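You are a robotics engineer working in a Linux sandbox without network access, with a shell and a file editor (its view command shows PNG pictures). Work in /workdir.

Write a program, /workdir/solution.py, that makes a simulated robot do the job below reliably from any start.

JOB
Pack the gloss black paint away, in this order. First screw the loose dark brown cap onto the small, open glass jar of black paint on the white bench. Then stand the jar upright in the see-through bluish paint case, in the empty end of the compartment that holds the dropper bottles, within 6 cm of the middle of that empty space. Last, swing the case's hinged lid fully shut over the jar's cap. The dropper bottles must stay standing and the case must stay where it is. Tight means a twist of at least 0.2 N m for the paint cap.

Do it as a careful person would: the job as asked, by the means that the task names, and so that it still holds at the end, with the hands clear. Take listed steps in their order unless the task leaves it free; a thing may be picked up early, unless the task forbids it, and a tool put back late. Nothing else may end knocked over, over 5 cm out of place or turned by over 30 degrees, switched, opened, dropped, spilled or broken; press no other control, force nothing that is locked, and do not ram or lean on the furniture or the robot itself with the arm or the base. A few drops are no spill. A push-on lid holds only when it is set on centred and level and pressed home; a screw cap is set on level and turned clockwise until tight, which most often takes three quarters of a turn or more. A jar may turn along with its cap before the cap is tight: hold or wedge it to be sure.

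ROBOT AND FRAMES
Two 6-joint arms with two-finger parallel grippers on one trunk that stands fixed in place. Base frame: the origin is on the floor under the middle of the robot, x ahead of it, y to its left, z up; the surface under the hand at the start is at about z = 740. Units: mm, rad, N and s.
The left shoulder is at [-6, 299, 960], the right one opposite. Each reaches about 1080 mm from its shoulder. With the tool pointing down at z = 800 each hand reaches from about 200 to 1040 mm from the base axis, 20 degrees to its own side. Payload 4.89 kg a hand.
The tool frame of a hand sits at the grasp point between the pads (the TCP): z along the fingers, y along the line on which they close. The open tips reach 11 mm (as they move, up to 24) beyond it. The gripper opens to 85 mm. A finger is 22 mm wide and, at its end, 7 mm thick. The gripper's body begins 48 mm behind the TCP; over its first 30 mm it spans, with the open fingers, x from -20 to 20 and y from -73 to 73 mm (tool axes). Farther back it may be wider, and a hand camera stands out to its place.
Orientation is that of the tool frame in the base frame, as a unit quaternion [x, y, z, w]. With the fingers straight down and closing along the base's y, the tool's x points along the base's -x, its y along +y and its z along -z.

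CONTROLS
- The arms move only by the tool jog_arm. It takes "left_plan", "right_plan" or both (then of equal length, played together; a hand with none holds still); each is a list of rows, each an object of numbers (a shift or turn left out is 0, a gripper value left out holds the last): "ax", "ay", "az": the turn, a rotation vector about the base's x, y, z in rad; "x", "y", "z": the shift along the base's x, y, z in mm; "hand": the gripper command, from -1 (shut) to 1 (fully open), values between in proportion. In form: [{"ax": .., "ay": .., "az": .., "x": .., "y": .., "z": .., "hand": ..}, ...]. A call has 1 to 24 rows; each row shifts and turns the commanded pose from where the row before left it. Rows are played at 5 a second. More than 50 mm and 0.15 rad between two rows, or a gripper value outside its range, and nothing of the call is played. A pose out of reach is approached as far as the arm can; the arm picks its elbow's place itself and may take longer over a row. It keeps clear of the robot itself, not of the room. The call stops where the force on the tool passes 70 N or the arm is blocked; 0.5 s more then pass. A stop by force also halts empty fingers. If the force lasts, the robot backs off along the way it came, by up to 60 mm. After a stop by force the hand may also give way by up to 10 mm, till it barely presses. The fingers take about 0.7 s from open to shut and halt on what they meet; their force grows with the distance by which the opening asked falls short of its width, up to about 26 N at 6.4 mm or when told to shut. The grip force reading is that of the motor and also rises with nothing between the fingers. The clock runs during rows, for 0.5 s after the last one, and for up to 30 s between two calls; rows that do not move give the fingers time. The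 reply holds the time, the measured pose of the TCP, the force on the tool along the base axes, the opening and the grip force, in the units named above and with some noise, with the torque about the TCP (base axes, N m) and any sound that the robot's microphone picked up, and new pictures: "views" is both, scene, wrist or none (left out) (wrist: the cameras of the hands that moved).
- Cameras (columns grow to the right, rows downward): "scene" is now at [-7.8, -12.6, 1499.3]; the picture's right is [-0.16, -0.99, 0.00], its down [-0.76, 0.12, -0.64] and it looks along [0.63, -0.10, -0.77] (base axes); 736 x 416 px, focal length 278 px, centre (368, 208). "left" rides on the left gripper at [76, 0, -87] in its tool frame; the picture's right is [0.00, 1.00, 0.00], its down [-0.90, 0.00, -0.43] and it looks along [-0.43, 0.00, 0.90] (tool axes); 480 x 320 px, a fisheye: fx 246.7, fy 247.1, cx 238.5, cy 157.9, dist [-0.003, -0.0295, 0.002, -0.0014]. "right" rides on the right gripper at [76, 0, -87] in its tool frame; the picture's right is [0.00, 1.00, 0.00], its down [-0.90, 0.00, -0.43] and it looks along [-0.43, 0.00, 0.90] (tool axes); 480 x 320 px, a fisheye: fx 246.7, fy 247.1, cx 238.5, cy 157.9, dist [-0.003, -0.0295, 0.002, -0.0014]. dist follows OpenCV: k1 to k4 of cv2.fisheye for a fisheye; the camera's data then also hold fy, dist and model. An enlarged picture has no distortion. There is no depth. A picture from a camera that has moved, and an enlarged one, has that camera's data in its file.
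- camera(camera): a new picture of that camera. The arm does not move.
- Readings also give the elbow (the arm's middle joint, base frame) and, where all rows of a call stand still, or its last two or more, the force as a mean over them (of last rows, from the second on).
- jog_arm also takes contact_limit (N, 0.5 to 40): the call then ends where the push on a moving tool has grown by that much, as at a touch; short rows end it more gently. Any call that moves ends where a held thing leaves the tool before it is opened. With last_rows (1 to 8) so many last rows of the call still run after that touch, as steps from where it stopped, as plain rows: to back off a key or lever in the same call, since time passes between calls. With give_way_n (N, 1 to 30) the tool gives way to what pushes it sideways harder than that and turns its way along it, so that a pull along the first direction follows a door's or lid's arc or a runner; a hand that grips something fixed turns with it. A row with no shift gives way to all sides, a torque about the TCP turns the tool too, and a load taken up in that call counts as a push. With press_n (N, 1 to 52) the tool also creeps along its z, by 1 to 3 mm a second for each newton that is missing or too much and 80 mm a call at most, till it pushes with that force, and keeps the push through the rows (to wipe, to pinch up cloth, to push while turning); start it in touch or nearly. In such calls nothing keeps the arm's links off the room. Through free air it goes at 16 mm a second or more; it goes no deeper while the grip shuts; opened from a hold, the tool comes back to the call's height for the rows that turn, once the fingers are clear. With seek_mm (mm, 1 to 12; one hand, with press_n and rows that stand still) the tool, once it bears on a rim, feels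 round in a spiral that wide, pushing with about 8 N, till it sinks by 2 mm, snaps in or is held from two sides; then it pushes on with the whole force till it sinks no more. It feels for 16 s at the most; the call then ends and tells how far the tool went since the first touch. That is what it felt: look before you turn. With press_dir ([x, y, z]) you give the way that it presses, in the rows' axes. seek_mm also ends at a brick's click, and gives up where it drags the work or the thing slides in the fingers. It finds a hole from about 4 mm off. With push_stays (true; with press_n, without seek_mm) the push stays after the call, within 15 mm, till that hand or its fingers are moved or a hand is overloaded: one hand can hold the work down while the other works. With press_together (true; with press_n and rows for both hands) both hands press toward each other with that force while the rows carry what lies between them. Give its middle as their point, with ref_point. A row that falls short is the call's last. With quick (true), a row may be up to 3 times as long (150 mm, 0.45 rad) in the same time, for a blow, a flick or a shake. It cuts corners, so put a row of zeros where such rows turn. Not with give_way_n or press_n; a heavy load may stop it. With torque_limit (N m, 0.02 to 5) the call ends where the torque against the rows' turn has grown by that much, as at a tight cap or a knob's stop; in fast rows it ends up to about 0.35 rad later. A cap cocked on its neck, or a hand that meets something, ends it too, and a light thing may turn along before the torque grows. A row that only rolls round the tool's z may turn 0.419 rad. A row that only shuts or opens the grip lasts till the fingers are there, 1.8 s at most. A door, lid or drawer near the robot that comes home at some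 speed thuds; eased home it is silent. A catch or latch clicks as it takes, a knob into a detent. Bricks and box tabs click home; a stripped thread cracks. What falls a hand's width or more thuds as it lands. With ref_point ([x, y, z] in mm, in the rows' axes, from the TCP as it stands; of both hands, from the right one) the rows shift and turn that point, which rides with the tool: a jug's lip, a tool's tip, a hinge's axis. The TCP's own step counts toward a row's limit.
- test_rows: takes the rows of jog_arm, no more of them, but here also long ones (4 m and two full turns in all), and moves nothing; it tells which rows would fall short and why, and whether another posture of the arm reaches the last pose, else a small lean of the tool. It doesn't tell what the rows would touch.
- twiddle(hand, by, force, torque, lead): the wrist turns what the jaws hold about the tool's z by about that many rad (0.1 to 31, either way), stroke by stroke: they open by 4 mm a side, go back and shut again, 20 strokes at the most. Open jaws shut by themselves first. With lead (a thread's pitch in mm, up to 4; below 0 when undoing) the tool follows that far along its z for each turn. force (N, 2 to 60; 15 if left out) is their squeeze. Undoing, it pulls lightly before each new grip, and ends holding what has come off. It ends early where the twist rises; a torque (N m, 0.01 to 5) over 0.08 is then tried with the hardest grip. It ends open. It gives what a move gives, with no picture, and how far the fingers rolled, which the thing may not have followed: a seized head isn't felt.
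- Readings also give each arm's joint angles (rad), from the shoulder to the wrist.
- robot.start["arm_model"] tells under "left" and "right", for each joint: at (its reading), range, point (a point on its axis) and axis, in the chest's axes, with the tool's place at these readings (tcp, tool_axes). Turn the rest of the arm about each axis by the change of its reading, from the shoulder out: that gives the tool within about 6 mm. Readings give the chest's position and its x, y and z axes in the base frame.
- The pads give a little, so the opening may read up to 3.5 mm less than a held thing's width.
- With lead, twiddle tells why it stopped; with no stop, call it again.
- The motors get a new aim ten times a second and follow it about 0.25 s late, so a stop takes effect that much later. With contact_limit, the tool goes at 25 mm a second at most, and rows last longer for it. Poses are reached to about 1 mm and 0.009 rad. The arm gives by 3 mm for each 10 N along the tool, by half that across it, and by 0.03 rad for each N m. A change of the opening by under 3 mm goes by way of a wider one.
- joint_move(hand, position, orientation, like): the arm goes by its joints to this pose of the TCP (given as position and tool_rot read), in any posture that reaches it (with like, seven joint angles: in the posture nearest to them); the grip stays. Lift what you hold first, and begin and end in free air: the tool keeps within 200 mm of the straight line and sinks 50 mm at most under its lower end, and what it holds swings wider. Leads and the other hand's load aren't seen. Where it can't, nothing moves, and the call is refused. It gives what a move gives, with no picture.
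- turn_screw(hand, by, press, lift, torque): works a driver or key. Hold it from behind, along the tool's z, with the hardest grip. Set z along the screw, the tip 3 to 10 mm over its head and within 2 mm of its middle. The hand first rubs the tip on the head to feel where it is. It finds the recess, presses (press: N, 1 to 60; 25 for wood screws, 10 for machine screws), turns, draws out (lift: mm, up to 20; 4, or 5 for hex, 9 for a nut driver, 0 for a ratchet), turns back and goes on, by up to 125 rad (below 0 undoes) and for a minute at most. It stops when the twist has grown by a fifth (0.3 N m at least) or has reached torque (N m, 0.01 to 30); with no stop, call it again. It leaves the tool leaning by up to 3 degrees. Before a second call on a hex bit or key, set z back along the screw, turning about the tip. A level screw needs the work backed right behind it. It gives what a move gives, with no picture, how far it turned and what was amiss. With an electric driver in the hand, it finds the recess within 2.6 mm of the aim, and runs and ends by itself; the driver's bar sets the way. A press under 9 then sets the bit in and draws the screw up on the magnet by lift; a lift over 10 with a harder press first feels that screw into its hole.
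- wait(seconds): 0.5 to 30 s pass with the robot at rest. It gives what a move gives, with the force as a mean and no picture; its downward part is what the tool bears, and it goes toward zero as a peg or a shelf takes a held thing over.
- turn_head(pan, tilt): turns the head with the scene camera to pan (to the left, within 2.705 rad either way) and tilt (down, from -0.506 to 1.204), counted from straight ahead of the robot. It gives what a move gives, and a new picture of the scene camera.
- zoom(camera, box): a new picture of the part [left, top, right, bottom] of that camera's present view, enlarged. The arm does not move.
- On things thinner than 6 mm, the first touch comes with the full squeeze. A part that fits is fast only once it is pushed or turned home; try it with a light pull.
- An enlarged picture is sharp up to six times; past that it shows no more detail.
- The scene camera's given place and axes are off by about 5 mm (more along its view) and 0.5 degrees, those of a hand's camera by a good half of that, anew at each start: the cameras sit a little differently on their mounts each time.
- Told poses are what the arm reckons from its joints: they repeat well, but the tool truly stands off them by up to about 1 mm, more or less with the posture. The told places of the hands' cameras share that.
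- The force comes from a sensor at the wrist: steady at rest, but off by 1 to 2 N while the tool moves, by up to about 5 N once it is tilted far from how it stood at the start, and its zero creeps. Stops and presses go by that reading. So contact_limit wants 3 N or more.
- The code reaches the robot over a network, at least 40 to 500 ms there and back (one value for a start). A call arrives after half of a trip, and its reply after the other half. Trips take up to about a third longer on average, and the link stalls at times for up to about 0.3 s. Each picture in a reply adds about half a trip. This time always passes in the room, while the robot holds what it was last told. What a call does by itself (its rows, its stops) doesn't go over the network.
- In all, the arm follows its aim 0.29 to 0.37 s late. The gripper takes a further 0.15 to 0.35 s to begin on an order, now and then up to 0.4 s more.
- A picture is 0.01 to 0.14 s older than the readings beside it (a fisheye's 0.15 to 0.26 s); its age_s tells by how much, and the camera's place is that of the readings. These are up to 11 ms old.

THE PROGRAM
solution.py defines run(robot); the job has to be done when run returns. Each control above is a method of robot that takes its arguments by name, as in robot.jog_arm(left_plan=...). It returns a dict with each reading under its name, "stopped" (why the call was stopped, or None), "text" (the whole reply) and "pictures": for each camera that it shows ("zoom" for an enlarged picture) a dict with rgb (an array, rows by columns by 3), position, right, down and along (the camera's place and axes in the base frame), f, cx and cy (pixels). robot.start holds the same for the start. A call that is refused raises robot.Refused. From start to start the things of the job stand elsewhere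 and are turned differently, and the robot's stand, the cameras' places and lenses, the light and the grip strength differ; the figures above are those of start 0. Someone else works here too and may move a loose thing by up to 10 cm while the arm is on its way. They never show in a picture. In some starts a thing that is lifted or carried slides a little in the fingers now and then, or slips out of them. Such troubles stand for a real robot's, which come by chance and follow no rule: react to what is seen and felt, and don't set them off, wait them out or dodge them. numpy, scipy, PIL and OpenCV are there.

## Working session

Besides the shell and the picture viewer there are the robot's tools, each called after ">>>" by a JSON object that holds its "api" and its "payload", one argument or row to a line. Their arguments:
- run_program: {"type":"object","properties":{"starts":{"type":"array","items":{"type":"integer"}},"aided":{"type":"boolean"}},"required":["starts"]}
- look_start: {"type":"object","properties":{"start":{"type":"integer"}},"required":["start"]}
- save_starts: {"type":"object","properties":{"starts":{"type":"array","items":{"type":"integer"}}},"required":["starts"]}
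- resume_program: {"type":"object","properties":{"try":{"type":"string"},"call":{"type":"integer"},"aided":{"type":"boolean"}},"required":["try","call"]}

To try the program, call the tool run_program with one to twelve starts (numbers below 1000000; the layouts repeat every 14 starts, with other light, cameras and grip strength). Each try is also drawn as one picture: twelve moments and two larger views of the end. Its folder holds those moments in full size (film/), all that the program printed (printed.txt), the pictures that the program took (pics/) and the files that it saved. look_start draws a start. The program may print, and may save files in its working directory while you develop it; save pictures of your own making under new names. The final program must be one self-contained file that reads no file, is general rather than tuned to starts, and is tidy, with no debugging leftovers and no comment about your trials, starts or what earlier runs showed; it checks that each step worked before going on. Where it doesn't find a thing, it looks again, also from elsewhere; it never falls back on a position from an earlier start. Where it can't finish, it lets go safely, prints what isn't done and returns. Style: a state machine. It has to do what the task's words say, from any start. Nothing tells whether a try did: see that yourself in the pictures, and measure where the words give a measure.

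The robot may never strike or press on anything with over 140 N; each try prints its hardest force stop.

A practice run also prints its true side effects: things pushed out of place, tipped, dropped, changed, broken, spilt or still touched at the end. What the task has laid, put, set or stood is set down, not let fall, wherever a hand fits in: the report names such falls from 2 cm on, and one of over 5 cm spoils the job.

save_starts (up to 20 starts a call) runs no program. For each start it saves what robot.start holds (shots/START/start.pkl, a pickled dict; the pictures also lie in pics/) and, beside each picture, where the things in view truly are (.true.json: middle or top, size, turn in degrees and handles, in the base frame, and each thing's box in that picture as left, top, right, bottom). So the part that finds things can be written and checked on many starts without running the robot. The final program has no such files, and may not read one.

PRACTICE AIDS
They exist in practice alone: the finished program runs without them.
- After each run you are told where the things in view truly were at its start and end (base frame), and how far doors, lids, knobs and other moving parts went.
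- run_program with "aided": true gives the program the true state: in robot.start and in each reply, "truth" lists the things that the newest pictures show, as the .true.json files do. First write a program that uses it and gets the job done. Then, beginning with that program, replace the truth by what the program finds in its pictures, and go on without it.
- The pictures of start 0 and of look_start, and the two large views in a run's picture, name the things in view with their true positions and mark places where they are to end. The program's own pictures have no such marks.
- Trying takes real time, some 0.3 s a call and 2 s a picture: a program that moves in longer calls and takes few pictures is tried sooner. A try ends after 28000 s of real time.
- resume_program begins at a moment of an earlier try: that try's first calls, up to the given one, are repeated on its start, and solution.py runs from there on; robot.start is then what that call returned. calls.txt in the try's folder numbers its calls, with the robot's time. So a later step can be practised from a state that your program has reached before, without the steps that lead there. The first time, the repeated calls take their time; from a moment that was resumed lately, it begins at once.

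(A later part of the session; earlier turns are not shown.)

```bash
cd /workdir && cat src/a_head.py src/c_motion.py
```

```text
"""Cap the paint jar, stand it in the paint case and shut the case's lid.

The left hand finds the things, sets the cap on and runs it down. The right hand holds the
jar for the last, tight twist and afterwards guides the lid down. Lengths are in mm.
"""
from collections import Counter
from itertools import dropwhile, takewhile

import cv2
import numpy as np
from scipy import ndimage, optimize
from scipy.spatial.transform import Rotation

UP = np.array([0.0, 0.0, 1.0])
BENCH = 740.0

# The jar and its cap.
JAR_RADIUS, JAR_HEIGHT = 17.0, 47.0
CAP_RADIUS, CAP_HEIGHT = 16.5, 17.0
NECK_BORE, NECK_FOOT = 11.85, 31.0      # inner radius of the neck, and the height where it begins
CAPPED_HEIGHT = 50.0
BROWN = 0.25                    # log of red over blue by which the cap stands out from the bench
SEAT_DEPTH = 11.0               # how far the cap drops over the neck before its thread takes
TIGHT_TWIST = 0.32              # N m, comfortably above the 0.2 asked for

# The case, from the middle of its bottle compartment: u toward the hinge, v to the left.
CASE_FRONT, CASE_BACK, CASE_SIDE = -155.0, 84.0, 194.0
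CASE_FLOOR, CASE_RIM = BENCH + 4, BENCH + 87
POCKET = (-74.0, 80.0), (80.0, 186.0)           # u and v of the empty end, between walls and bottles
LID_LENGTH, LID_OPEN = 240.0, np.radians(100)

# The hands.
FINGER_TIP = 23.5               # reach of the nearly shut tips beyond the TCP
CAP_GRIP = 26.5                 # height of the TCP over the rim of a held cap
CAMERA_OUT, CAMERA_BACK = 76.0, 87.0    # the hand camera's place: off the tool's axis, and behind the TCP
HOVER = BENCH + 85              # TCP height at which a held cap just clears the jar
HANG = CAPPED_HEIGHT - CAP_HEIGHT + CAP_GRIP    # height of the TCP over the foot of a jar held by its cap
CASE_HOVER = CASE_RIM + 40      # TCP height at which the empty fingers clear the case
TAKE_GAP, REGRIP_GAP = 50, 44   # openings to come down over the cap, and to turn back round it
ROLL_LIMIT = 2.9
HALF_TURN = np.radians(np.arange(0, 181, 10))
VIEWS = [(-64, 400), (-150, 380), (-20, 170), (-64, 580), (30, 330), (-64, -330)]   # u, v of the TCP
RIGHT_REST = np.array([330.0, -330.0, 1200.0])


class Trouble(Exception):
    """A step did not work and there is no way left to mend it."""


class Slipped(Exception):
    """What the left hand carried has left its fingers."""


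# ---------------------------------------------------------------- geometry

def unit(vector):
    return vector / np.linalg.norm(vector)


def heading(angle):
    return np.array([np.cos(angle), np.sin(angle), 0.0])


def at(place, z):
    return np.array([place[0], place[1], z], float)


def apart(a, b):
    """Distance between two places, seen from above."""
    return float(np.hypot(a[0] - b[0], a[1] - b[1]))


def wrap(angle):
    return (angle + np.pi) % (2 * np.pi) - np.pi


def turn(rotation_vector):
    return Rotation.from_rotvec(rotation_vector).as_matrix()


def tool_axes(yaw, lean=0.0):
    """Fingers down and the camera behind them as seen along yaw; lean swings the tips forward."""
    ahead, left = heading(yaw), heading(yaw + np.pi / 2)
    return turn(-lean * left) @ np.column_stack([-ahead, left, -UP])


def yaw_of(axes):
    return float(np.arctan2(-axes[0, 1], axes[1, 1]))


def box_distance(points, low, high):
    """Signed distance of points from an axis-parallel box."""
    out = np.maximum(np.array(low) - points, points - np.array(high))
    return np.linalg.norm(np.maximum(out, 0), axis=-1) + np.minimum(out.max(axis=-1), 0)


class Case:
    """Where the paint case stands and how far its lid is open."""

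    def __init__(self, x, y, yaw):
        self.origin, self.yaw = np.array([x, y, 0.0]), yaw
        self.u, self.v = heading(yaw), heading(yaw + np.pi / 2)
        self.axes = np.column_stack([self.u, self.v, UP])
        self.lid = LID_OPEN

    def world(self, points):
        return np.asarray(points, float) @ self.axes.T + self.origin

    def local(self, points):
        return (np.asarray(points, float) - self.origin) @ self.axes

    def distance(self, points):
        """Distance of points from the case's lid and from its body, which is solid but for the empty end."""
        local = self.local(points)
        body = box_distance(local, [CASE_FRONT, -CASE_SIDE, 0], [CASE_BACK, CASE_SIDE, CASE_RIM])
        low, high = np.transpose(POCKET + ((0, 2 * CASE_RIM),))
        body = np.maximum(body, -box_distance(local, low, high))
        on_lid = (local - [CASE_BACK, 0, CASE_RIM]) @ turn([0, self.lid, 0])
        lid = box_distance(on_lid, [-LID_LENGTH - 5, -CASE_SIDE, -10], [0, CASE_SIDE, 8])
        return np.minimum(body, lid)


# ---------------------------------------------------------------- arms

def hand_balls(width):
    """Balls (x, y, z, radius in the tool frame) that cover a hand opened to this width."""
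    half = width / 2
    tip = FINGER_TIP - 13 * (width / 85) ** 3
    balls = [(0, 0, -72, 26), (0, 0, -105, 42), (0, 0, -145, 44), (0, 0, -190, 44),
             (45, 0, -105, 18), (CAMERA_OUT + 4, 0, -96, 26)]
    for side in (-1, 1):
        for x in (-7, 7):
            balls += [(x, side * (half + 3.5), tip - z, 4.5) for z in (4.5, 16, 28)]
            balls.append((x, side * (half + 9), tip - 42, 10))
        balls += [(0, side * (half / 2 + 27), tip - 57, 16), (0, side * (half / 2 + 36), tip - 72, 17),
                  (0, side * 50, -72, 20)]
    return np.array(balls, float)


class Arm:
    """Closed-form posture of one arm, elbow up, as it stands at the start."""

    def __init__(self, start, hand):
        model = start["arm_model"][hand]
        point = np.array(model["point"]) + start["chest position"]
        tcp = np.array(model["tcp"]) + start["chest position"]
        normal = np.array(model["axis"][1])
        self.base = point[0]
        self.upper, self.fore = (np.linalg.norm(np.cross(point[b] - point[a], normal))
                                 for a, b in ((1, 3), (3, 4)))
        self.offset = (point[5] - point[0]) @ normal
        self.wrist = abs((point[6] - point[5]) @ model["axis"][5])
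        self.tool = abs((tcp - point[5]) @ model["axis"][6])

    def posture(self, place, axes):
        """The last joint's roll and balls that cover the links; None if out of easy reach."""
        centre = place - self.tool * axes[:, 2]
        out = centre - self.base
        distance = np.hypot(out[0], out[1])
        if distance < abs(self.offset) + 90:
            return None
        plane = np.arctan2(out[1], out[0]) - np.arcsin(self.offset / distance)
        ahead, normal = heading(plane), heading(plane + np.pi / 2)
        link = np.cross(axes[:, 2], normal)
        if np.linalg.norm(link) < 0.35:
            return None
        link = unit(link)
        second = centre - self.wrist * link
        first = second - self.offset * normal
        span = np.linalg.norm(first - self.base)
        if not 200 < span < self.upper + self.fore - 3:
            return None
        rise = (np.arctan2(first[2] - self.base[2], (first - self.base) @ ahead)
                + np.arccos((self.upper ** 2 + span ** 2 - self.fore ** 2) / (2 * self.upper * span)))
        elbow = self.base + self.upper * (np.cos(rise) * ahead + np.sin(rise) * UP)
        side = self.offset * normal
        links = [(self.base + side, elbow + side, 62, 7), (elbow, first, 50, 8),
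                 (first - 0.15 * side, second + 0.1 * side, 48, 4), (second, centre + 15 * link, 48, 3)]
        balls = np.vstack([np.column_stack([np.linspace(a, b, n), np.full(n, r)]) for a, b, r, n in links])
        roll = np.arctan2(np.cross(axes[:, 0], link) @ axes[:, 2], -link @ axes[:, 0])
        return roll, balls


class Body:
    """The robot: its latest readings, and moves that keep clear of the things it knows of."""

    def __init__(self, robot):
        self.robot = robot
        self.reading = robot.start
        self.arms = {hand: Arm(robot.start, hand) for hand in ("left", "right")}
        self.case = None
        self.loose = {}             # the middle of the top of the jar and of the cap, while they stand free
        self.load = 0.0             # how far what the left hand carries reaches beyond its TCP

    def call(self, control, **arguments):
        try:
            reply = getattr(self.robot, control)(**arguments)
        except self.robot.Refused as refusal:
            raise Trouble(f"{control} was refused: {refusal}") from refusal
        if "left_position" in reply:
            self.reading = reply
        if self.load and self.width("left") < 25:
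            raise Slipped
        return reply

    def place(self, hand):
        return np.array(self.reading[hand + "_position"], float)

    def axes(self, hand):
        return Rotation.from_quat(self.reading[hand + "_tool_rot"]).as_matrix()

    def width(self, hand):
        return self.reading[hand + "_width"]

    def balls(self, hand, place, axes, width):
        """Balls that cover the whole arm in this pose; None if it can't take the pose."""
        posture = self.arms[hand].posture(place, axes)
        if posture is None or abs(posture[0]) > np.pi - 0.08:
            return None
        local = hand_balls(width)
        if hand == "left" and self.load:
            ring = [(11 * np.cos(a), 11 * np.sin(a), self.load - 6, 6) for a in np.arange(8) * np.pi / 4]
            local = np.vstack([local, ring])
        return np.vstack([np.column_stack([local[:, :3] @ axes.T + place, local[:, 3]]), posture[1]])

    def room(self, hand, place, axes, width=None, spare=()):
        """The least gap between the arm in this pose and anything known, but for the names in spare."""
        balls = self.balls(hand, place, axes, self.width(hand) if width is None else width)
        if balls is None:
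            return -np.inf
        centres, radii = balls[:, :3], balls[:, 3]
        gaps = [np.inf]
        if "bench" not in spare:
            gaps.append((centres[:, 2] - radii).min() - BENCH)
        if self.case and "case" not in spare:
            gaps.append((self.case.distance(centres) - radii).min())
        for name, (x, y, top) in self.loose.items():
            if name not in spare:
                beside = np.hypot(centres[:, 0] - x, centres[:, 1] - y) - JAR_RADIUS
                gaps.append((np.maximum(beside, centres[:, 2] - top) - radii).min())
        other = "right" if hand == "left" else "left"
        if other not in spare:
            theirs = self.balls(other, self.place(other), self.axes(other), self.width(other))
            if theirs is not None:
                between = np.linalg.norm(centres[:, None] - theirs[:, :3], axis=2)
                gaps.append((between - radii[:, None] - theirs[:, 3]).min() - 15)
        return min(gaps)

    def roll(self, hand, place, axes):
        posture = self.arms[hand].posture(place, axes)
        return None if posture is None else posture[0]

    def line(self, hand, start, end, step):
        """Poses from start to end, at most a row apart, turning the way the last joint allows."""
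        (place, axes), (goal, goal_axes) = start, end
        swing = np.cross(axes[:, 2], goal_axes[:, 2])
        swing *= np.arctan2(np.linalg.norm(swing), axes[:, 2] @ goal_axes[:, 2]) / (np.linalg.norm(swing) + 1e-12)
        twist = Rotation.from_matrix((turn(swing) @ axes).T @ goal_axes).as_rotvec()[2]
        rolls = self.roll(hand, place, axes), self.roll(hand, goal, goal_axes)
        if None not in rolls:
            twist += 2 * np.pi * np.round((rolls[1] - rolls[0] - twist) / (2 * np.pi))
        count = int(np.ceil(max(np.linalg.norm(goal - place) / step, np.hypot(np.linalg.norm(swing), twist) / 0.14, 1)))
        shares = np.ones(1) if count == 1 else np.r_[0.5, np.ones(count - 1), 0.5]
        return [(place + s * (goal - place), turn(s * swing) @ axes @ turn(s * twist * UP))
                for s in np.cumsum(shares) / shares.sum()]

    def jog(self, hand, rows, **options):
        """Play rows; returns why they were stopped, or None."""
        for first in range(0, len(rows), 24):
            stopped = self.call("jog_arm", **{hand + "_plan": rows[first:first + 24]}, **options)["stopped"]
            if stopped:
                return stopped
        return None

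    def follow(self, hand, poses, rest=0, **options):
        """Go through poses that lie at most a row apart, then stand still for some rows."""
        rows, before = [], (self.place(hand), self.axes(hand))
        for pose in poses:
            change = np.r_[pose[0] - before[0], Rotation.from_matrix(pose[1] @ before[1].T).as_rotvec()]
            rows.append(dict(zip(("x", "y", "z", "ax", "ay", "az"), change.tolist())))
            before = pose
        return self.jog(hand, rows + [{"x": 0.0}] * rest, **options)

    def move(self, hand, place, axes=None, step=30, **options):
        """Go straight to a pose; returns why the move was stopped, or None."""
        start = self.place(hand), self.axes(hand)
        end = np.asarray(place, float), start[1] if axes is None else axes
        return self.follow(hand, self.line(hand, start, end, step), **options)

    def route(self, hand, place, axes, spare=(), margin=4):
        """Corner poses of the lowest free way to a pose; None if there is none."""
        start, end = (self.place(hand), self.axes(hand)), (np.asarray(place, float), axes)
        first, last = self.room(hand, *start, spare=spare), self.room(hand, *end, spare=spare)
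        if last < -1:
            return None
        margin = min(margin, last - 0.5, np.inf if first == -np.inf else first - 0.5)
        ways = [[end]]
        for z in (HOVER, BENCH + 130, BENCH + 200, BENCH + 370):
            high_start, high_end = at(start[0], max(z, start[0][2])), at(place, max(z, place[2]))
            ways.append([(high_start, start[1]), (high_end, axes), end])
            if self.case:
                for u in (-40, -120):
                    via = (high_start + high_end) / 2
                    via = via + min(0, u - self.case.local(via)[0]) * self.case.u
                    ways.append([(high_start, start[1]), (via, start[1]), (via, axes), (high_end, axes), end])
        for way in ways:
            rooms = (self.room(hand, *pose, spare=spare)
                     for leg in zip([start] + way, way) for pose in self.line(hand, *leg, 15))
            if all(room >= margin for room in dropwhile(lambda room: room == first == -np.inf, rooms)):
                return way
        return None

    def travel(self, hand, place, axes, step=40, spare=(), rest=0):
        """Go to a pose round the known things; returns why the hand stopped short, or None."""
        way = self.route(hand, place, axes, spare)
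        if way is None:
            return "no free way"
        poses, start = [], (self.place(hand), self.axes(hand))
        for corner in way:
            if np.linalg.norm(corner[0] - start[0]) > 0.01 or not np.allclose(corner[1], start[1]):
                poses += self.line(hand, start, corner, step)
            start = corner
        stopped = self.follow(hand, poses, rest=max(rest, not poses))
        if not stopped and np.linalg.norm(self.place(hand) - place) > 4:
            stopped = self.move(hand, place, axes, rest=2)
            if not stopped and np.linalg.norm(self.place(hand) - place) > 4:
                return "fell short"
        return stopped

    def settle(self, hand, place, axes, within=0.35):
        """Work off what the joints' friction leaves between the tool and its aim."""
        for _ in range(5):
            if apart(self.place(hand), place) < within and abs(self.place(hand)[2] - place[2]) < 1:
                break
            self.move(hand, self.place(hand) + 0.8 * (place - self.place(hand)), axes)

    def grip(self, hand, width):
        """Open to a width, or shut with the whole force if it is 0; returns the opening."""
        self.jog(hand, [{"hand": float(width / 42.5 - 1)}])
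        return self.width(hand)
```

```bash
cd /workdir && cat src/d_job.py
```

```text
# ---------------------------------------------------------------- the job

class Job:
    """The state machine: each state does one step, checks it and returns the next state."""

    def __init__(self, robot):
        self.body = Body(robot)
        self.shift = None               # correction of the left camera's told place, in tool axes
        self.case_view = None           # the picture that the case was measured in, and the tool's axes then
        self.jar = self.cap = None      # where they last stood: the spot of the floor under their middle
        self.spot = None                # the middle of the case's empty end, on its floor
        self.misses = []                # places where a close look did not show what was expected
        self.held = self.held_edges = None      # the held cap's rim in the tool frame, and how it looked
        self.to_do = ["screw the cap on tight", "stand the jar in the case", "shut the lid"]

    def run(self):
        state, visits = self.find_case, Counter()
        try:
            while state:
                visits[state] += 1
                if visits[state] > 8:
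                    raise Trouble(f"step {state.__name__} keeps failing")
                print(state.__name__, self.body.reading["time"])  #dbg
                try:
                    state = state()
                except Slipped:
                    print("! slipped in", state.__name__, self.body.place("left"))  #dbg
                    state, self.body.load = self.survey, 0.0
            print("Done: the capped jar stands in the shut case.")
        except Trouble as trouble:
            self.let_go()
            print(f"Not done: {', '.join(self.to_do)} ({trouble}).")

    # ---- helpers

    def go(self, hand, place, axes, **options):
        stopped = self.body.travel(hand, place, axes, **options)
        if stopped:
            raise Trouble(f"the {hand} hand did not get there: {stopped}")

    def rise(self, height=None):
        """Lift the left hand straight up; by default just clear of what stands under it."""
        place = self.body.place("left")
        height = height or self.hover(place)
        if place[2] < height - 1:
            self.body.move("left", at(place, height), step=15)

    def hover(self, place):
        return CASE_HOVER if self.in_case(place) else HOVER

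    def holding(self, hand):
        return 28 < self.body.width(hand) < 36

    def in_case(self, place):
        return self.body.case.local(place)[1] < CASE_SIDE and apart(place, self.spot) < 110

    def picture(self, hand, control="camera", **arguments):
        data, = self.body.call(control, camera=hand, **arguments)["pictures"].values()
        known = hand == "left" and self.shift is not None
        return Picture(data, self.body.axes(hand) @ self.shift) if known else Picture(data)

    def best_yaw(self, pose_at, wanted, width=None, spare=(), skip=lambda yaw: False):
        """The yaw near wanted whose pose leaves the left arm room."""
        best = (-np.inf, None)
        for yaw in wanted + np.radians(np.arange(-180, 180, 10)):
            pose = pose_at(yaw)
            room = self.body.room("left", *pose, width, spare)
            if room > 2 and not skip(yaw) and abs(self.body.roll("left", *pose)) < ROLL_LIMIT:
                rear = max(0, self.body.case.local(pose[0])[0] - 40)
                best = max(best, (min(room, 20) - 6 * abs(yaw - wanted) - 0.15 * rear, yaw))
        if best[1] is None:
            raise Trouble("the left hand has no room where it is needed")
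        return best[1]

    def look_down(self, place, wanted, skip=lambda yaw: False):
        """Bring the left camera straight over place and return an enlarged picture of it."""
        def pose_at(yaw):
            return at(place + CAMERA_OUT * heading(yaw), self.hover(place)), tool_axes(yaw)

        yaw = self.best_yaw(pose_at, wanted, spare=("cap", "jar"), skip=skip)
        self.go("left", *pose_at(yaw), rest=2, spare=("cap", "jar"))
        whole = self.picture("left")
        low = np.maximum(whole.project(at(place, BENCH + 25)) - 60, 0).astype(int)
        return self.picture("left", "zoom", box=np.r_[low, low + 120].tolist())

    def missed(self, place, state):
        self.misses.append(place)
        return state

    def case_views(self, hand):
        """The case's pose and its picture, as this hand's camera shows them from one view after another."""
        body = self.body
        for u, v in ((-45, 0), (-45, 70 if hand == "left" else -70), (-80, -40)):
            if not body.travel(hand, body.case.world([u, v, CASE_RIM + 260]), tool_axes(body.case.yaw), rest=2):
                picture = self.picture(hand)
                rough = search_case(picture, body.case.origin, 300)
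                case = rough and fit_case(picture, rough)
                if case:
                    yield case, picture

    def sightings(self):
        """Small dark things (place, whether brown) seen from one view after another, doubtful ones last."""
        body, case = self.body, self.body.case
        first = len(self.misses) % 3
        for u, v in VIEWS[first:] + VIEWS[:first]:
            if not body.travel("left", case.world([u, v, BENCH + 280]), tool_axes(case.yaw), rest=2):
                things = dark_things(self.picture("left"), case.world([u + 20, v, 0]), 280)
                print("  things", [(case.local(p)[:2].round().tolist(), b) for p, b in things])  #dbg
                things = [thing for thing in things if case.distance(thing[0]) > 6]
                yield sorted(things, key=lambda thing: sum(apart(thing[0], miss) < 20 for miss in self.misses))

    def note(self, name, place):
        """Keep the arms clear of the jar or the cap at this place; returns the spot under it."""
        floor = at(place, CASE_FLOOR if self.in_case(place) else BENCH)
        self.body.loose[name] = floor + (JAR_HEIGHT if name == "jar" else CAP_HEIGHT) * UP
        return floor

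    def room_to_turn(self, yaw, angles):
        """Up to which of these angles from yaw the left hand, working on the jar, stays clear."""
        place = at(self.jar, BENCH + HANG)

        def clear(angle):
            axes = tool_axes(yaw + angle)
            return (self.body.room("left", place, axes, REGRIP_GAP, ("jar", "cap")) > 8
                    and abs(self.body.roll("left", place, axes)) < ROLL_LIMIT)

        return max(map(abs, takewhile(clear, angles)), default=0.0)

    def working_yaw(self):
        """The yaw at which the left hand takes up its work on the jar."""
        across = self.body.case.yaw + np.pi / 2
        if self.in_case(self.jar):
            return across - np.pi
        yaws = across + np.column_stack([HALF_TURN, -HALF_TURN]).ravel()
        return max(yaws, key=lambda yaw: self.room_to_turn(yaw, -HALF_TURN))

    def release(self):
        """Open the left fingers and lift them off."""
        self.body.load = 0.0
        self.body.grip("left", TAKE_GAP)
        self.rise()

    def set_down(self, floor):
        """Lower the load till it stands and let go; returns how far it had slid up in the fingers."""
        body = self.body
        place = at(body.place("left"), floor + body.load)
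        if not body.move("left", place + 12 * UP, step=5, contact_limit=5):
            body.move("left", place - 12 * UP, step=3, contact_limit=4)
        slide = place[2] - body.place("left")[2]
        print("  down", body.place("left"), round(slide, 1))  #dbg
        self.release()
        return slide

    def let_go(self):
        """Put down what is held and lift the hands clear, as far as that can be done."""
        body = self.body
        try:
            if self.holding("right"):
                body.grip("right", 60)
                body.move("right", body.place("right") - 60 * body.axes("right")[:, 2], step=15)
            if body.load:
                here = body.place("left")
                place = self.spot if self.in_case(here) else self.jar if body.load == HANG else self.cap
                body.travel("left", at(place, max(here[2], HOVER)), body.axes("left"))
                self.set_down(place[2])
            if self.holding("left"):
                self.release()
            for hand in ("left", "right"):
                body.move(hand, at(body.place(hand), max(body.place(hand)[2], CASE_RIM + 100)), step=15)
        except (Trouble, Slipped):
            print("The hands could not be cleared.")

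    # ---- states

    def find_case(self):
        """Spot the case with the head."""
        body = self.body
        self.go("right", RIGHT_REST, tool_axes(0))
        for pan in (body.reading["head pan, tilt"][0], 0.0, 0.7, -0.7):
            picture = Picture(body.call("turn_head", pan=pan, tilt=0.8)["pictures"]["scene"])
            body.case = search_case(picture, (600, 0), 700)
            if body.case:
                return self.measure_case
        raise Trouble("the case is not to be seen")

    def measure_case(self):
        """Measure the case and its empty end from above."""
        body = self.body
        for case, picture in self.case_views("left"):
            self.spot = empty_end(picture, case)
            if self.spot is not None:
                body.case, self.case_view = case, (picture.data, body.axes("left"))
                print("  case", case.origin.round(1), round(case.yaw, 3), self.spot.round(1))  #dbg
                return self.survey
        return self.find_case

    def survey(self):
        """Look over the bench for what is missing: the jar if the cap is in the hand, else the cap."""
        body = self.body
        wanted = {"cap", "jar"} if self.shift is None else {"jar"} if body.load else {"cap"}
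        self.rise()
        if not body.load:
            body.grip("left", 85)
        self.go("right", RIGHT_REST, tool_axes(0))
        found = {}
        for things in self.sightings():
            for place, brown in things:
                found.setdefault("cap" if brown else "jar", place)
            if wanted <= found.keys():
                break
        else:
            raise Trouble(f"the {' and the '.join(sorted(wanted - found.keys()))} can't be seen")
        if "jar" in wanted:
            self.jar = self.note("jar", found["jar"])
        if "cap" in wanted:
            self.cap = self.note("cap", found["cap"])
        return self.calibrate if self.shift is None else self.set_cap if body.load else self.take_cap

    def calibrate(self):
        """Look into the jar from two sides, which tells how the left camera truly sits."""
        body = self.body
        looks = []
        for wanted in (0, np.pi / 2):
            picture = self.look_down(self.jar, body.case.yaw + wanted, skip=lambda yaw: any(
                abs(wrap(yaw - yaw_of(axes))) < 1.3 for _, axes in looks))
            neck = see_jar(picture, self.jar)
            if neck is None:
                return self.missed(self.jar, self.survey)
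            looks.append((neck, body.axes("left")))
        (neck, axes), (other_neck, other_axes) = looks
        shift = np.r_[np.linalg.solve((axes - other_axes)[:2, :2], (other_neck - neck)[:2]),
                      neck[2] - BENCH - NECK_FOOT]
        print("  shift", shift.round(2))  #dbg
        if np.linalg.norm(shift[:2]) > 11:
            return self.survey
        self.shift = shift
        self.jar = self.note("jar", neck + axes @ shift)
        data, view_axes = self.case_view
        spot = body.case.local(self.spot)
        body.case = fit_case(Picture(data, view_axes @ shift), body.case) or body.case
        self.spot = body.case.world(spot)
        print("  jar", self.jar.round(2), "case", body.case.origin.round(1), round(body.case.yaw, 3))  #dbg
        return self.take_cap

    def take_cap(self):
        """Take the cap by its upper part, be it loose or on the jar, and note how it sits in the fingers."""
        body = self.body
        top = see_cap(self.look_down(self.cap, self.working_yaw()), self.cap)
        print("  cap", top)  #dbg
        if top is None:
            return self.missed(self.cap, self.survey)
        self.cap = self.note("cap", top)
        on_jar = abs(top[2] - self.cap[2] - CAPPED_HEIGHT) < 7
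        if on_jar:
            self.jar = self.cap
            body.loose.clear()
        elif abs(top[2] - self.cap[2] - CAP_HEIGHT) < 3:
            top = self.cap + CAP_HEIGHT * UP
        place = top + (CAP_GRIP - CAP_HEIGHT) * UP
        axes = tool_axes(self.best_yaw(lambda yaw: (place, tool_axes(yaw)), self.working_yaw(), TAKE_GAP, ("cap", "bench")))
        body.grip("left", TAKE_GAP)
        self.go("left", at(place, self.hover(place)), axes, spare=("cap", "jar"))
        if not body.move("left", place, axes, step=5, contact_limit=5):
            body.settle("left", place, axes)
            body.grip("left", 0)
        print("  at", body.place("left"), body.width("left"))  #dbg
        if not self.holding("left"):
            self.release()
            return self.survey
        body.loose.pop("cap", None)
        self.held = axes.T @ (top - CAP_HEIGHT * UP - body.place("left")) * [1, 0, 1]
        self.held_edges = cap_edges(self.picture("left"))
        if on_jar:
            return self.carry_jar if self.in_case(top) else self.screw_cap
        body.load = CAP_GRIP
        self.rise()
        return self.set_cap

    def retake_cap(self):
        """The cap is on the jar but does not sit in the fingers as it should: let go, to take it afresh."""
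        print("! retake")  #dbg
        self.cap = self.jar
        self.release()
        return self.take_cap

    def put_cap_back(self):
        """The loose cap does not sit in the fingers as it should: set it down, to take it afresh."""
        body = self.body
        self.rise()
        place = self.cap + CAP_GRIP * UP
        yaw = self.best_yaw(lambda yaw: (place, tool_axes(yaw)), yaw_of(body.axes("left")), TAKE_GAP, ("bench",))
        self.go("left", at(place, self.hover(place)), tool_axes(yaw), spare=("jar",))
        self.set_down(self.cap[2])
        return self.take_cap

    def set_cap(self):
        """Lower the cap over the jar's neck; the depth that it sinks to tells that it is on."""
        body = self.body
        yaw = self.working_yaw()
        neck = see_jar(self.look_down(self.jar, yaw), self.jar)
        aside, up = cap_slide(self.picture("left"), self.held_edges)
        print("  jar", neck, "slide", round(aside, 2), round(up, 2), body.width("left"))  #dbg
        if abs(up) > 1: print("! slid", round(aside, 2), round(up, 2))  #dbg
        if abs(aside) > 2.5 or abs(up) > 7:
            return self.put_cap_back
        if neck is None:
            return self.missed(self.jar, self.survey)
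        self.jar, axes = self.note("jar", neck), tool_axes(yaw)
        on_rim = self.jar + JAR_HEIGHT * UP - axes @ self.held
        over = on_rim + (3 - up) * UP
        self.go("left", at(over, HOVER), axes, spare=("jar",))
        body.move("left", over + UP, axes, step=4)
        body.settle("left", over, axes)
        print("  err", (body.place("left") - on_rim).round(2))  #dbg

        def seated():
            return body.place("left")[2] < on_rim[2] - up - SEAT_DEPTH + 2.5

        touched = body.move("left", body.place("left") - (SEAT_DEPTH + 15) * UP, step=2, contact_limit=4)
        print("  touch", bool(touched), (body.place("left") - on_rim).round(2), body.width("left"))  #dbg
        if touched and not seated():
            body.jog("left", [{"x": 0.0}] * 2, press_n=8, seek_mm=3)
            print("! seek", (body.place("left") - on_rim).round(2))  #dbg
        if not (touched and seated()):
            print("! not seated")  #dbg
            return self.put_cap_back
        return self.screw_cap if abs(on_rim[2] - body.place("left")[2] - SEAT_DEPTH) < 2 else self.retake_cap

    def screw_cap(self):
        """Run the cap down its thread, pressing the jar on the bench, till the jar turns along."""
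        body = self.body
        self.jar, body.load = at(body.place("left"), BENCH), 0.0
        body.loose.clear()
        yaw = yaw_of(body.axes("left"))
        ahead = self.room_to_turn(yaw, -HALF_TURN[1:])
        behind = min(self.room_to_turn(yaw, HALF_TURN[1:]), np.pi - ahead)
        stroke = ahead + behind
        if stroke < 0.3:
            raise Trouble("there is no room to turn the cap")
        height = body.place("left")[2]  #dbg
        for _ in range(int(6 / stroke) + 1):
            place = at(body.place("left"), max(body.place("left")[2], BENCH + HANG))
            back = stroke / 2 + wrap(yaw + behind - stroke / 2 - yaw_of(body.axes("left")))
            if abs(back) > 0.05:
                body.grip("left", REGRIP_GAP)
                rows = int(abs(back) / 0.4) + 1
                body.jog("left", [{"az": back / rows}] * rows)
                body.settle("left", place, tool_axes(yaw + behind), within=0.6)
                body.grip("left", 0)
            if not self.holding("left"):
                return self.retake_cap
            rows = int(np.ceil(stroke / 0.2))
            body.jog("left", [{"az": -stroke / rows}] * rows, press_n=12, torque_limit=0.25)
            print("  stroke", round(behind, 2), round(stroke, 2), body.reading["stopped"], body.place("left"), body.reading["left_ft_torque"], body.width("left"))  #dbg
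            body.jog("left", [{"z": 0.3 * body.reading["left_contact_force"][2]}])
        print("  sunk", round(height - body.place("left")[2], 1), body.place("left")[2])  #dbg
        self.jar = at(body.place("left"), BENCH)
        return self.check_case if -3.3 < body.place("left")[2] - BENCH - HANG < 2 else self.retake_cap

    def check_case(self):
        """See with the right hand's camera that the case has stayed where it was; else go by its new place."""
        body = self.body
        corners = [(CASE_FRONT, v, 0) for v in (-CASE_SIDE, CASE_SIDE)]
        body.grip("right", 85)
        case, _ = next(self.case_views("right"), (body.case, None))
        print("  moved", np.linalg.norm(case.world(corners) - body.case.world(corners), axis=1).round(1))  #dbg
        if np.linalg.norm(case.world(corners) - body.case.world(corners), axis=1).max() > 12:
            print("! case moved")  #dbg
            body.case, self.spot = case, case.world(body.case.local(self.spot))
        return self.carry_jar

    def meeting(self):
        """Where the right hand holds the jar, its tool's axes there, and where it waits."""
        case = self.body.case
        yaw = case.yaw + np.radians(60)
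        axes = tool_axes(yaw, np.radians(60))
        place = at(self.spot - 15 * case.u, CASE_RIM + 58)
        return place, axes, place - 8 * axes[:, 2] - 70 * heading(yaw)

    def carry_jar(self):
        """Bring the jar, low over the bench, to the right hand above the case's empty end."""
        body, case = self.body, self.body.case
        body.load = HANG
        place, hold, waiting = self.meeting()
        top, axes = place + (HANG - 11) * UP, tool_axes(yaw_of(hold) + np.pi + 0.25)
        if self.in_case(self.jar):
            self.rise(top[2])
        body.grip("right", 60)
        self.go("right", waiting, hold)
        if not self.in_case(self.jar):
            self.rise(BENCH + HANG + 12)
            self.go("left", case.world([case.local(top)[0], CASE_SIDE + 85, BENCH + HANG + 12]), axes, step=25)
            self.rise(top[2])
        self.go("left", top, axes, step=25)
        return self.tighten

    def tighten(self):
        """Hold the jar with the right hand and twist the cap, step by step, till the wrist feels it tight."""
        body = self.body
        _, hold, waiting = self.meeting()
        place, axes = body.place("left"), body.axes("left")
        goal = place - (HANG - 11) * UP - 8 * hold[:, 2]
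        body.move("right", goal, hold, step=15)
        body.settle("right", goal, hold, within=0.6)
        zero = body.call("wait", seconds=0.5)["left_ft_torque"][2]
        body.grip("right", 0)
        print("  hold", body.width("right"))  #dbg
        held, twist = self.holding("right"), 0.0
        for count in range(10 if held else 0):
            if count:
                body.grip("left", REGRIP_GAP)
                body.move("left", place, axes)
                body.grip("left", 0)
            twist = turned = 0.0
            while twist < TIGHT_TWIST and turned < 0.7:
                step = float(np.clip((TIGHT_TWIST - twist) / 2, 0.02, 0.08))
                body.jog("left", [{"az": -step / 2}] * 2 + [{"x": 0.0}] * 3)
                turned += step
                twist = body.reading["left_ft_torque"][2] - zero
            print("  twist", round(twist, 3), round(turned, 2), body.reading["right_ft_torque"], body.width("left"), body.width("right"))  #dbg
            if twist >= TIGHT_TWIST:
                break
        body.grip("right", 60)
        body.move("right", waiting, hold, step=25)
        if not held:
            body.load = CAP_GRIP
            return self.survey
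        if twist < TIGHT_TWIST:
            raise Trouble("the cap does not come tight")
        self.to_do = ["stand the jar in the case", "shut the lid"]
        return self.stand_jar

    def stand_jar(self):
        """Stand the jar in the case's empty end and see that it stands there."""
        body = self.body
        self.jar = self.cap = self.spot
        body.move("left", at(self.spot, body.place("left")[2]), tool_axes(self.working_yaw()))
        if self.set_down(CASE_FLOOR) > 3.5:     # held so deep, the fingers may have rubbed on the glass
            print("! deep")  #dbg
            return self.take_cap
        top = see_cap(self.look_down(self.spot, self.working_yaw()), self.spot)
        print("  stands", top)  #dbg
        if top is None or abs(top[2] - CASE_FLOOR - CAPPED_HEIGHT) > 7:
            return self.survey
        self.to_do = ["shut the lid"]
        return self.shut_lid

    def shut_lid(self):
        """Take the lid's edge loosely between the right fingers and lead it down."""
        body, case = self.body, self.body.case
        gap = 56
        angles = np.linspace(LID_OPEN - 0.09, np.radians(10), 25)

        def pose(angle, v, back=0):
            axes = turn(-np.clip(np.pi / 2 - angle, -0.1, 0.6) * case.v) @ tool_axes(case.yaw + np.pi / 2)
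            edge = case.world([CASE_BACK - LID_LENGTH * np.cos(angle), v, CASE_RIM + LID_LENGTH * np.sin(angle)])
            return edge - (gap / 2 - 6) * axes[:, 1] + (4 - back) * axes[:, 2], axes

        def room(v):
            poses = [pose(angles[0], v, 55)] + [pose(angle, v) for angle in angles[::4]]
            return min(40, *(body.room("right", *each, gap, ("case",)) for each in poses))

        self.go("left", case.world([-60, 380, BENCH + 300]), tool_axes(case.yaw))
        v = max((-70, -100, -130, -160), key=room)
        print("  v", v, room(v))  #dbg
        body.grip("right", gap)
        self.go("right", *pose(angles[0], v, 55))
        if body.move("right", *pose(angles[0], v), step=5, contact_limit=5):
            body.move("right", *pose(angles[0], v, 55))
            return self.shut_lid
        stopped = body.follow("right", [pose(angle, v) for angle in angles[1:]])
        if stopped:
            raise Trouble(f"the lid does not swing: {stopped}")
        body.move("right", body.place("right") - 40 * case.u, step=4)
        print("  out", body.reading.get("heard"))  #dbg
        body.move("right", body.place("right") + 60 * UP)
        return self.press_lid

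    def press_lid(self):
        """Press the lid home near its catches; the height at which it is met tells that it is shut."""
        body, case = self.body, self.body.case
        case.lid = 0.0
        axes = tool_axes(case.yaw + np.pi / 2)
        places = case.world([(CASE_FRONT + 15, v, CASE_RIM + FINGER_TIP + 4.5) for v in (0, -50, -100, -150)])
        place = max(places, key=lambda place: min(40, *(body.room("right", place + z * UP, axes, 2, ("case",))
                                                       for z in (0, 150))))
        body.grip("right", 2)
        self.go("right", place + 30 * UP, axes)
        touched = body.move("right", place - 8 * UP, axes, step=2, contact_limit=12)
        ajar = body.place("right")[2] - place[2]
        print("  press", bool(touched), round(ajar, 1), body.reading.get("heard"))  #dbg
        body.move("right", place + 150 * UP)
        if not touched:
            case.lid = LID_OPEN
            return self.shut_lid
        return self.press_lid if ajar > 2.5 else None


def run(robot):
    Job(robot).run()
```

```bash
cd /workdir && cat src/b_vision.py; echo ------; cat runs/022_start3015/dbg.txt; echo -----; cat runs/022_start3010/dbg.txt
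```

```text
# ---------------------------------------------------------------- pictures

class Picture:
    """A picture with its camera; shift corrects the camera's told place."""

    def __init__(self, data, shift=(0, 0, 0)):
        self.data = data
        self.rgb = np.asarray(data["rgb"], np.float32)
        self.axes = np.column_stack([data["right"], data["down"], data["along"]])
        self.place = np.asarray(data["position"], float) + shift

    def project(self, points):
        """Pixels (column, row) of points; those behind the camera fall far outside."""
        x, y, z = np.moveaxis((np.asarray(points, float) - self.place) @ self.axes, -1, 0)
        if self.data.get("model") == "fisheye":
            out = np.hypot(x, y) + 1e-9
            angle = np.arctan2(out, z)
            scale = angle * (1 + sum(k * angle ** (2 * n + 2) for n, k in enumerate(self.data["dist"]))) / out
            seen = angle < 1.05
        else:
            scale, seen = 1 / np.maximum(z, 1e-9), z > 1
        pixels = np.stack([self.data["cx"] + self.data["f"] * x * scale,
                           self.data["cy"] + self.data.get("fy", self.data["f"]) * y * scale], axis=-1)
        return np.where(seen[..., None], pixels, -1000.0)

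    def sample(self, points, image=None):
        """Colours (or values of image) at a grid of points; NaN where they are out of view."""
        pixels = np.clip(self.project(points), -1000, 5000).astype(np.float32)
        return cv2.remap(self.rgb if image is None else image, pixels[..., 0], pixels[..., 1],
                         cv2.INTER_LINEAR, borderValue=(np.nan,) * 3)

    def top_view(self, centre, half, step):
        """Points of a level square about centre, and their colours."""
        side = np.arange(-half, half + step / 2, step)
        points = np.stack(np.meshgrid(centre[0] + side, centre[1] + side, [centre[2]]), axis=-1)[:, :, 0]
        return points, self.sample(points)


def ring_kernels(radius):
    """Two kernels that, applied to the column and row gradients, give the mean outward slope on a circle."""
    side = np.arange(-int(radius) - 3, int(radius) + 4)
    x, y = np.meshgrid(side, side)
    out = np.hypot(x, y) + 1e-9
    ring = np.exp(-0.5 * (out - radius) ** 2)
    ring /= ring.sum()
    return (ring * x / out).astype(np.float32), (ring * y / out).astype(np.float32)


def find_disc(picture, guess, radius, reach):
    """The middle of the best dark disc of this radius on the level of guess."""
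    step = 0.6
    points, rgb = picture.top_view(guess, reach + radius + 3, step)
    grey = np.log(rgb.mean(axis=-1) + 12)
    slopes = [np.nan_to_num(ndimage.gaussian_filter(grey, 1.0, order=order)) for order in ((0, 1), (1, 0))]
    strength = np.hypot(*slopes) + 0.03
    score = sum(cv2.filter2D(slope / strength, -1, kernel, borderType=cv2.BORDER_CONSTANT)
                for slope, kernel in zip(slopes, ring_kernels(radius / step)))
    return points[np.unravel_index(np.argmax(score), score.shape)]


def edge_radii(picture, centre, radius, angles, sign, span):
    """At each angle, the radius of the sharpest step (sign 1: brighter outside) on the level of centre."""
    radii = radius + np.arange(-span - 0.6, span + 0.65, 0.05)
    rays = np.column_stack([np.cos(angles), np.sin(angles), np.zeros(len(angles))])
    grey = picture.sample(centre + radii[None, :, None] * rays[:, None]).mean(axis=-1)
    slope = sign * ndimage.gaussian_filter(grey, (0.6, 3), order=(0, 1), mode="nearest")[:, 12:-12]
    best = np.argmax(np.nan_to_num(slope), axis=1)
    found = ~np.isnan(slope).any(axis=1) & (best > 0) & (best < slope.shape[1] - 1)
    return np.where(found, radii[12:-12][best], np.nan)


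def fit_circle(picture, centre, radius, sign, span):
    """Refine a level circle; returns its middle, its radius and the share of it that was seen."""
    angles = np.linspace(0, 2 * np.pi, 120, endpoint=False)
    terms = np.column_stack([np.cos(angles), np.sin(angles), np.ones(len(angles))])
    centre, good = np.array(centre, float), np.zeros(len(angles), bool)
    for width in (span, 0.6, 0.5):
        radii = edge_radii(picture, centre, radius, angles, sign, width)
        seen = ~np.isnan(radii)
        if seen.sum() < 30:
            return centre, radius, 0.0
        fit = optimize.least_squares(lambda q: terms[seen] @ q - radii[seen], [0, 0, np.median(radii[seen])],
                                     loss="cauchy", f_scale=0.12).x
        good = np.abs(terms @ fit - np.nan_to_num(radii)) < 0.25
        centre[:2] += fit[:2]
        radius = fit[2]
    return centre, radius, float(good.mean())


def find_circle(picture, guess, radius, reach):
    """The middle of a clean, dark, level circle near guess, or None; its apparent size tells its height."""
    fits = [fit_circle(picture, find_disc(picture, guess, radius * scale, reach), radius * scale, 1, 0.07 * radius)
            for scale in (0.955, 1.0, 1.045)]
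    fits = [fit for fit in fits if abs(fit[1] / radius - 1) < 0.08 and fit[2] > 0.7]
    if not fits:
        return None
    centre, found, _ = max(fits, key=lambda fit: fit[2])
    return picture.place + (centre - picture.place) * radius / found


def brownness(picture, centre):
    """How much redder the patch at centre is than the bench round it."""
    points, rgb = picture.top_view(centre, 28, 2)
    out = np.linalg.norm(points - centre, axis=-1)
    red = np.log(rgb[..., 0] + 4) - np.log(rgb[..., 2] + 4)
    return float(np.nanmedian(red[out < 10]) - np.nanmedian(red[out > 24]))


def see_cap(picture, place):
    """The middle of the cap's top from straight above, be it on the jar or on the floor at place; or None."""
    for height in (JAR_HEIGHT + CAP_HEIGHT, CAPPED_HEIGHT, CAP_HEIGHT):
        top = find_circle(picture, place + height * UP, CAP_RADIUS - 0.3, 22)
        if top is not None and top[2] > place[2] + 8 and brownness(picture, top) > BROWN:
            return top
    return None


def see_jar(picture, place):
    """The middle of the foot of the open jar's neck from straight above, or None."""
    neck = find_circle(picture, place + NECK_FOOT * UP, NECK_BORE, 22)
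    return neck if neck is not None and brownness(picture, neck) < BROWN else None


def cap_edges(picture):
    """The rows of a hand camera's picture at which the held cap begins and ends."""
    column, row = int(picture.data["cx"]), int(picture.data["cy"])
    strip = picture.rgb[row - 10:row + 100, column - 7:column + 9].mean(axis=(1, 2))
    slope = ndimage.gaussian_filter1d(ndimage.zoom(np.log(strip + 25), 10), 8, order=1)
    return np.array([np.argmin(slope[:450]), 600 + np.argmax(slope[600:])]) / 10 + row - 10


def cap_slide(picture, earlier_edges):
    """How far the held cap has slid since it had earlier_edges: away from the camera, and up into the hand."""
    rates = []
    for x, z in ((CAP_RADIUS, CAP_GRIP), (-CAP_RADIUS, CAP_GRIP - CAP_HEIGHT)):
        out, down = CAMERA_OUT - x, CAMERA_BACK + z
        rates.append(picture.data["f"] * np.array([down, out]) / (out ** 2 + down ** 2))
    return np.linalg.solve(rates, cap_edges(picture) - earlier_edges)


def dark_things(picture, centre, half):
    """Small dark things that stand alone on the bench, the clearest first: (place, whether brown)."""
    step = 2.0
    points, rgb = picture.top_view(at(centre, BENCH + 22), half, step)
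    grey = np.log(rgb.mean(axis=-1) + 10)
    core = ndimage.gaussian_filter(np.nan_to_num(grey, nan=np.nanmin(grey)), 4 / step)
    round_it = np.sort([ndimage.shift(core, 26 / step * heading(angle)[:2], order=1)
                        for angle in np.arange(12) * np.pi / 6], axis=0)
    alone = (round_it[7] > np.nanpercentile(grey, 75) - 0.6) & (round_it[1] - core > 0.3) & ~np.isnan(grey)
    score = np.where(alone, np.tanh(round_it - core)[[0, 1, 3, 6]].mean(axis=0), 0)
    peaks = (score == ndimage.maximum_filter(score, int(44 / step))) & (score > 0.45)
    places = points[peaks][np.argsort(-score[peaks])]
    return [(place, brownness(picture, place) > BROWN) for place in places]


def case_features(rgb):
    """How blue and how rough each spot of a top view at 4 mm a pixel is."""
    blue = np.log(rgb[..., 2] + 20) - np.log(rgb[..., 0] + 20)
    grey = np.log(rgb.mean(axis=-1) + 20)
    return blue, np.abs(grey - ndimage.uniform_filter(np.nan_to_num(grey, nan=np.nanmedian(grey)), 5))


def search_case(picture, centre, half):
    """The case's rough pose: a block of bottles, with plain blue beside and before it. None if not seen."""
    step = 4.0
    points, rgb = picture.top_view(at(centre, CASE_RIM), half, step)
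    blue, rough = (np.nan_to_num(f, nan=np.nanmedian(f)).astype(np.float32) for f in case_features(rgb))
    side = np.arange(-290, 291, step)
    offsets = np.stack(np.meshgrid(side, side, [0.0]), axis=-1)[:, :, 0]
    best = (0.0, None)
    for yaw in np.radians(np.arange(-120, 121, 4)):
        local = Case(0, 0, yaw).local(offsets)

        def mean(feature, u_low, u_high, v_low, v_high):
            inside = box_distance(local, [u_low, v_low, -1], [u_high, v_high, 1]) < 0
            return cv2.filter2D(feature, -1, (inside / inside.sum()).astype(np.float32))

        bottles, end = (-70, 70, -180, 70), (-70, 70, 85, CASE_SIDE - 5)
        front = (CASE_FRONT + 5, -85, -CASE_SIDE + 5, CASE_SIDE - 5)
        beside = mean(blue, CASE_FRONT, 40, CASE_SIDE + 10, CASE_SIDE + 60)
        contrasts = [mean(blue, *end) - beside, mean(blue, *front) - beside,
                     mean(blue, *front) - mean(blue, *bottles), mean(rough, *bottles) - mean(rough, *end),
                     mean(rough, *bottles) - mean(rough, *front)]
        score = np.prod(np.clip(contrasts, 0, 0.3), axis=0) ** (1 / len(contrasts))
        peak = np.unravel_index(np.argmax(score), score.shape)
        if score[peak] > best[0]:
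            best = (score[peak], Case(*points[peak][:2], yaw))
    print("  case score", round(float(best[0]), 3))  #dbg
    return best[1] if best[0] > 0.1 else None


def fit_case(picture, case):
    """Refine the case's pose on the front and sides of its rim, seen from above; None if they don't fit."""
    marks = [((CASE_FRONT, v, CASE_RIM), (-1, 0, 0)) for v in np.linspace(-165, 165, 23)]
    marks += [((u, side * CASE_SIDE, CASE_RIM), (0, side, 0)) for side in (-1, 1) for u in np.linspace(-130, 50, 16)]
    rim, outward = np.array(marks, float).transpose(1, 0, 2)
    terms = np.column_stack([outward[:, :2], np.cross(rim, outward)[:, 2], np.abs(outward[:, 1])])
    for span in (24, 10, 8):
        across = np.arange(-span - 4, span + 4.1, 0.5)
        lengthwise = np.cross(UP, outward)[:, None]
        rgb = np.mean([picture.sample(case.world(rim[:, None] + across[:, None] * outward[:, None] + d * lengthwise))
                       for d in (-4, -2, 0, 2, 4)], axis=0)
        dark_blue = np.log(rgb[..., 2] + 20) - 2 * np.log(rgb[..., 0] + 20)
        fall = np.nan_to_num(-ndimage.gaussian_filter1d(dark_blue, 2.5, order=1, truncate=3))[:, 8:-8]
        edge, seen = across[8:-8][fall.argmax(axis=1)], fall.max(axis=1) > 0.004
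        fit = optimize.least_squares(lambda q: np.r_[(terms @ q - edge)[seen], 0.2 * q[3]], np.zeros(4),
                                     loss="soft_l1", x_scale=[1, 1, 0.01, 1]).x
        case = Case(*case.world([fit[0], fit[1], 0])[:2], case.yaw + fit[2])
    good = seen & (np.abs(terms @ fit - edge) < 2.5)
    print("  rim", good[:23].mean().round(2), good[23:39].mean().round(2), good[39:].mean().round(2), fit[3].round(1))  #dbg
    return case if min(good[:23].mean(), good[23:].mean()) > 0.5 else None


def empty_end(picture, case):
    """The middle of the floor that the bottles leave free in their compartment, or None."""
    u, v = np.arange(-64, 65, 4.0), np.arange(-CASE_SIDE, CASE_SIDE - 15, 4.0)
    grid = np.stack(np.meshgrid(u, v, [CASE_RIM - 8]), axis=-1)[:, :, 0]
    rough = np.nanmean(case_features(picture.sample(case.world(grid)))[1], axis=1)
    taken = v[ndimage.uniform_filter1d(rough, 3) > 0.4 * np.median(rough[v < 0])]
    first, last = taken.max() + 4, CASE_SIDE - 4
    print("  free", first, last)  #dbg
    return case.world([0, (first + last) / 2, CASE_FLOOR]) if last - first > 85 else None


------
find_case 0.0
  case score 0.265
measure_case 3.0
  case score 0.227
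  rim 1.0 1.0 0.94 -3.3
  free 78.0 190.0
  case [ 564.6 -155.4    0. ] -0.792 [660.  -61.3 744. ]
survey 10.1
  things [([-13.0, 471.0], True), ([-131.0, 233.0], False)]
calibrate 17.8
  shift [ 1.14 -7.2   0.62]
  rim 1.0 1.0 0.94 -3.6
  jar [635.16  98.26 740.  ] case [ 558.5 -159.4    0. ] -0.792
take_cap 24.2
  cap [890.63545169 183.70437428 755.93803731]
  at [890.7 183.3 765.8] 32.5
set_cap 37.5
  jar [635.25325358  98.27873039 770.83795389] slide -1.35 3.13 32.5
! slid -1.35 3.13
  err [-0.55 -0.02 -0.5 ]
  touch True [  0.25  -0.22 -10.8 ] 32.5
! seek [ -1.75   1.28 -10.7 ]
! not seated
put_cap_back 67.6
  down [891.2 183.8 801.7] -35.2
take_cap 76.1
  cap [891.95018275 184.45972924 791.59529174]
  at [891.5 184.6 801.4] 32.9
screw_cap 89.5
  stroke 0.0 3.14 None [892.6 184.6 799.5] [-0.04, 0.08, -0.02] 32.9
  stroke 0.0 3.14 None [893.3 184.2 798.6] [0.02, 0.1, 0.05] 32.9
  sunk 2.7 798.7
check_case 107.2
  case score 0.216
  rim 1.0 1.0 1.0 -2.1
  moved [5.1 4.4]
carry_jar 111.2
tighten 126.5
  hold 32.9
  twist 0.32 0.31 [-0.02, 0.22, -0.3] 32.9 32.9
stand_jar 145.7
  down [654.1 -65.8 802.7] 0.8
  stands [655.18028419 -66.2532025  793.8407369 ]
shut_lid 167.2
  v -70 40
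  out click
press_lid 193.5
  press True 0.6 None
Done: the capped jar stands in the shut case.
-----
find_case 0.0
  case score 0.234
measure_case 3.4
  case score 0.218
  rim 1.0 0.94 1.0 -3.5
  free 78.0 190.0
  case [ 561.9 -158.     0. ] -0.787 [656.9 -63.4 744. ]
survey 10.7
  things [([-12.0, 469.0], True), ([43.0, 274.0], False), ([108.0, 562.0], False)]
calibrate 19.4
  shift [-0.03 -1.07  0.06]
  rim 1.0 0.94 1.0 -3.6
  jar [785.4    9.49 740.  ] case [ 561.1 -158.7    0. ] -0.787
take_cap 28.5
  cap [891.16406934 183.40678773 756.43394678]
  at [890.7 183.  766.6] 32.8
set_cap 51.8
  jar [785.3745653    9.58337934 770.83229015] slide 0.48 -0.58 32.8
  err [0.16 0.15 4.3 ]
  touch True [  0.26  -0.25 -18.4 ] 32.8
retake_cap 62.7
! retake
take_cap 65.9
  cap [786.06249773   8.81805134 791.98047693]
  at [786.3   8.8 802.5] 32.8
screw_cap 81.8
  stroke 0.0 3.14 None [787.2   8.6 800.6] [0.02, 0.07, 0.02] 32.8
  stroke 0.0 3.14 None [788.    8.1 798.6] [-0.07, -0.02, 0.07] 32.8
  sunk 3.8 798.7
check_case 100.5
  case score 0.226
  rim 1.0 1.0 1.0 -2.8
  moved [5.2 6. ]
carry_jar 104.8
tighten 120.5
  hold 33.1
  twist 0.32 0.3 [-0.16, 0.24, -0.39] 32.8 33.1
stand_jar 139.5
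  down [656.2 -63.4 802.5] 1.0
  stands [656.23502183 -64.20643758 794.05669103]
shut_lid 163.2
  v -70 40
  out click
press_lid 191.7
  press True 1.0 None
Done: the capped jar stands in the shut case.
```

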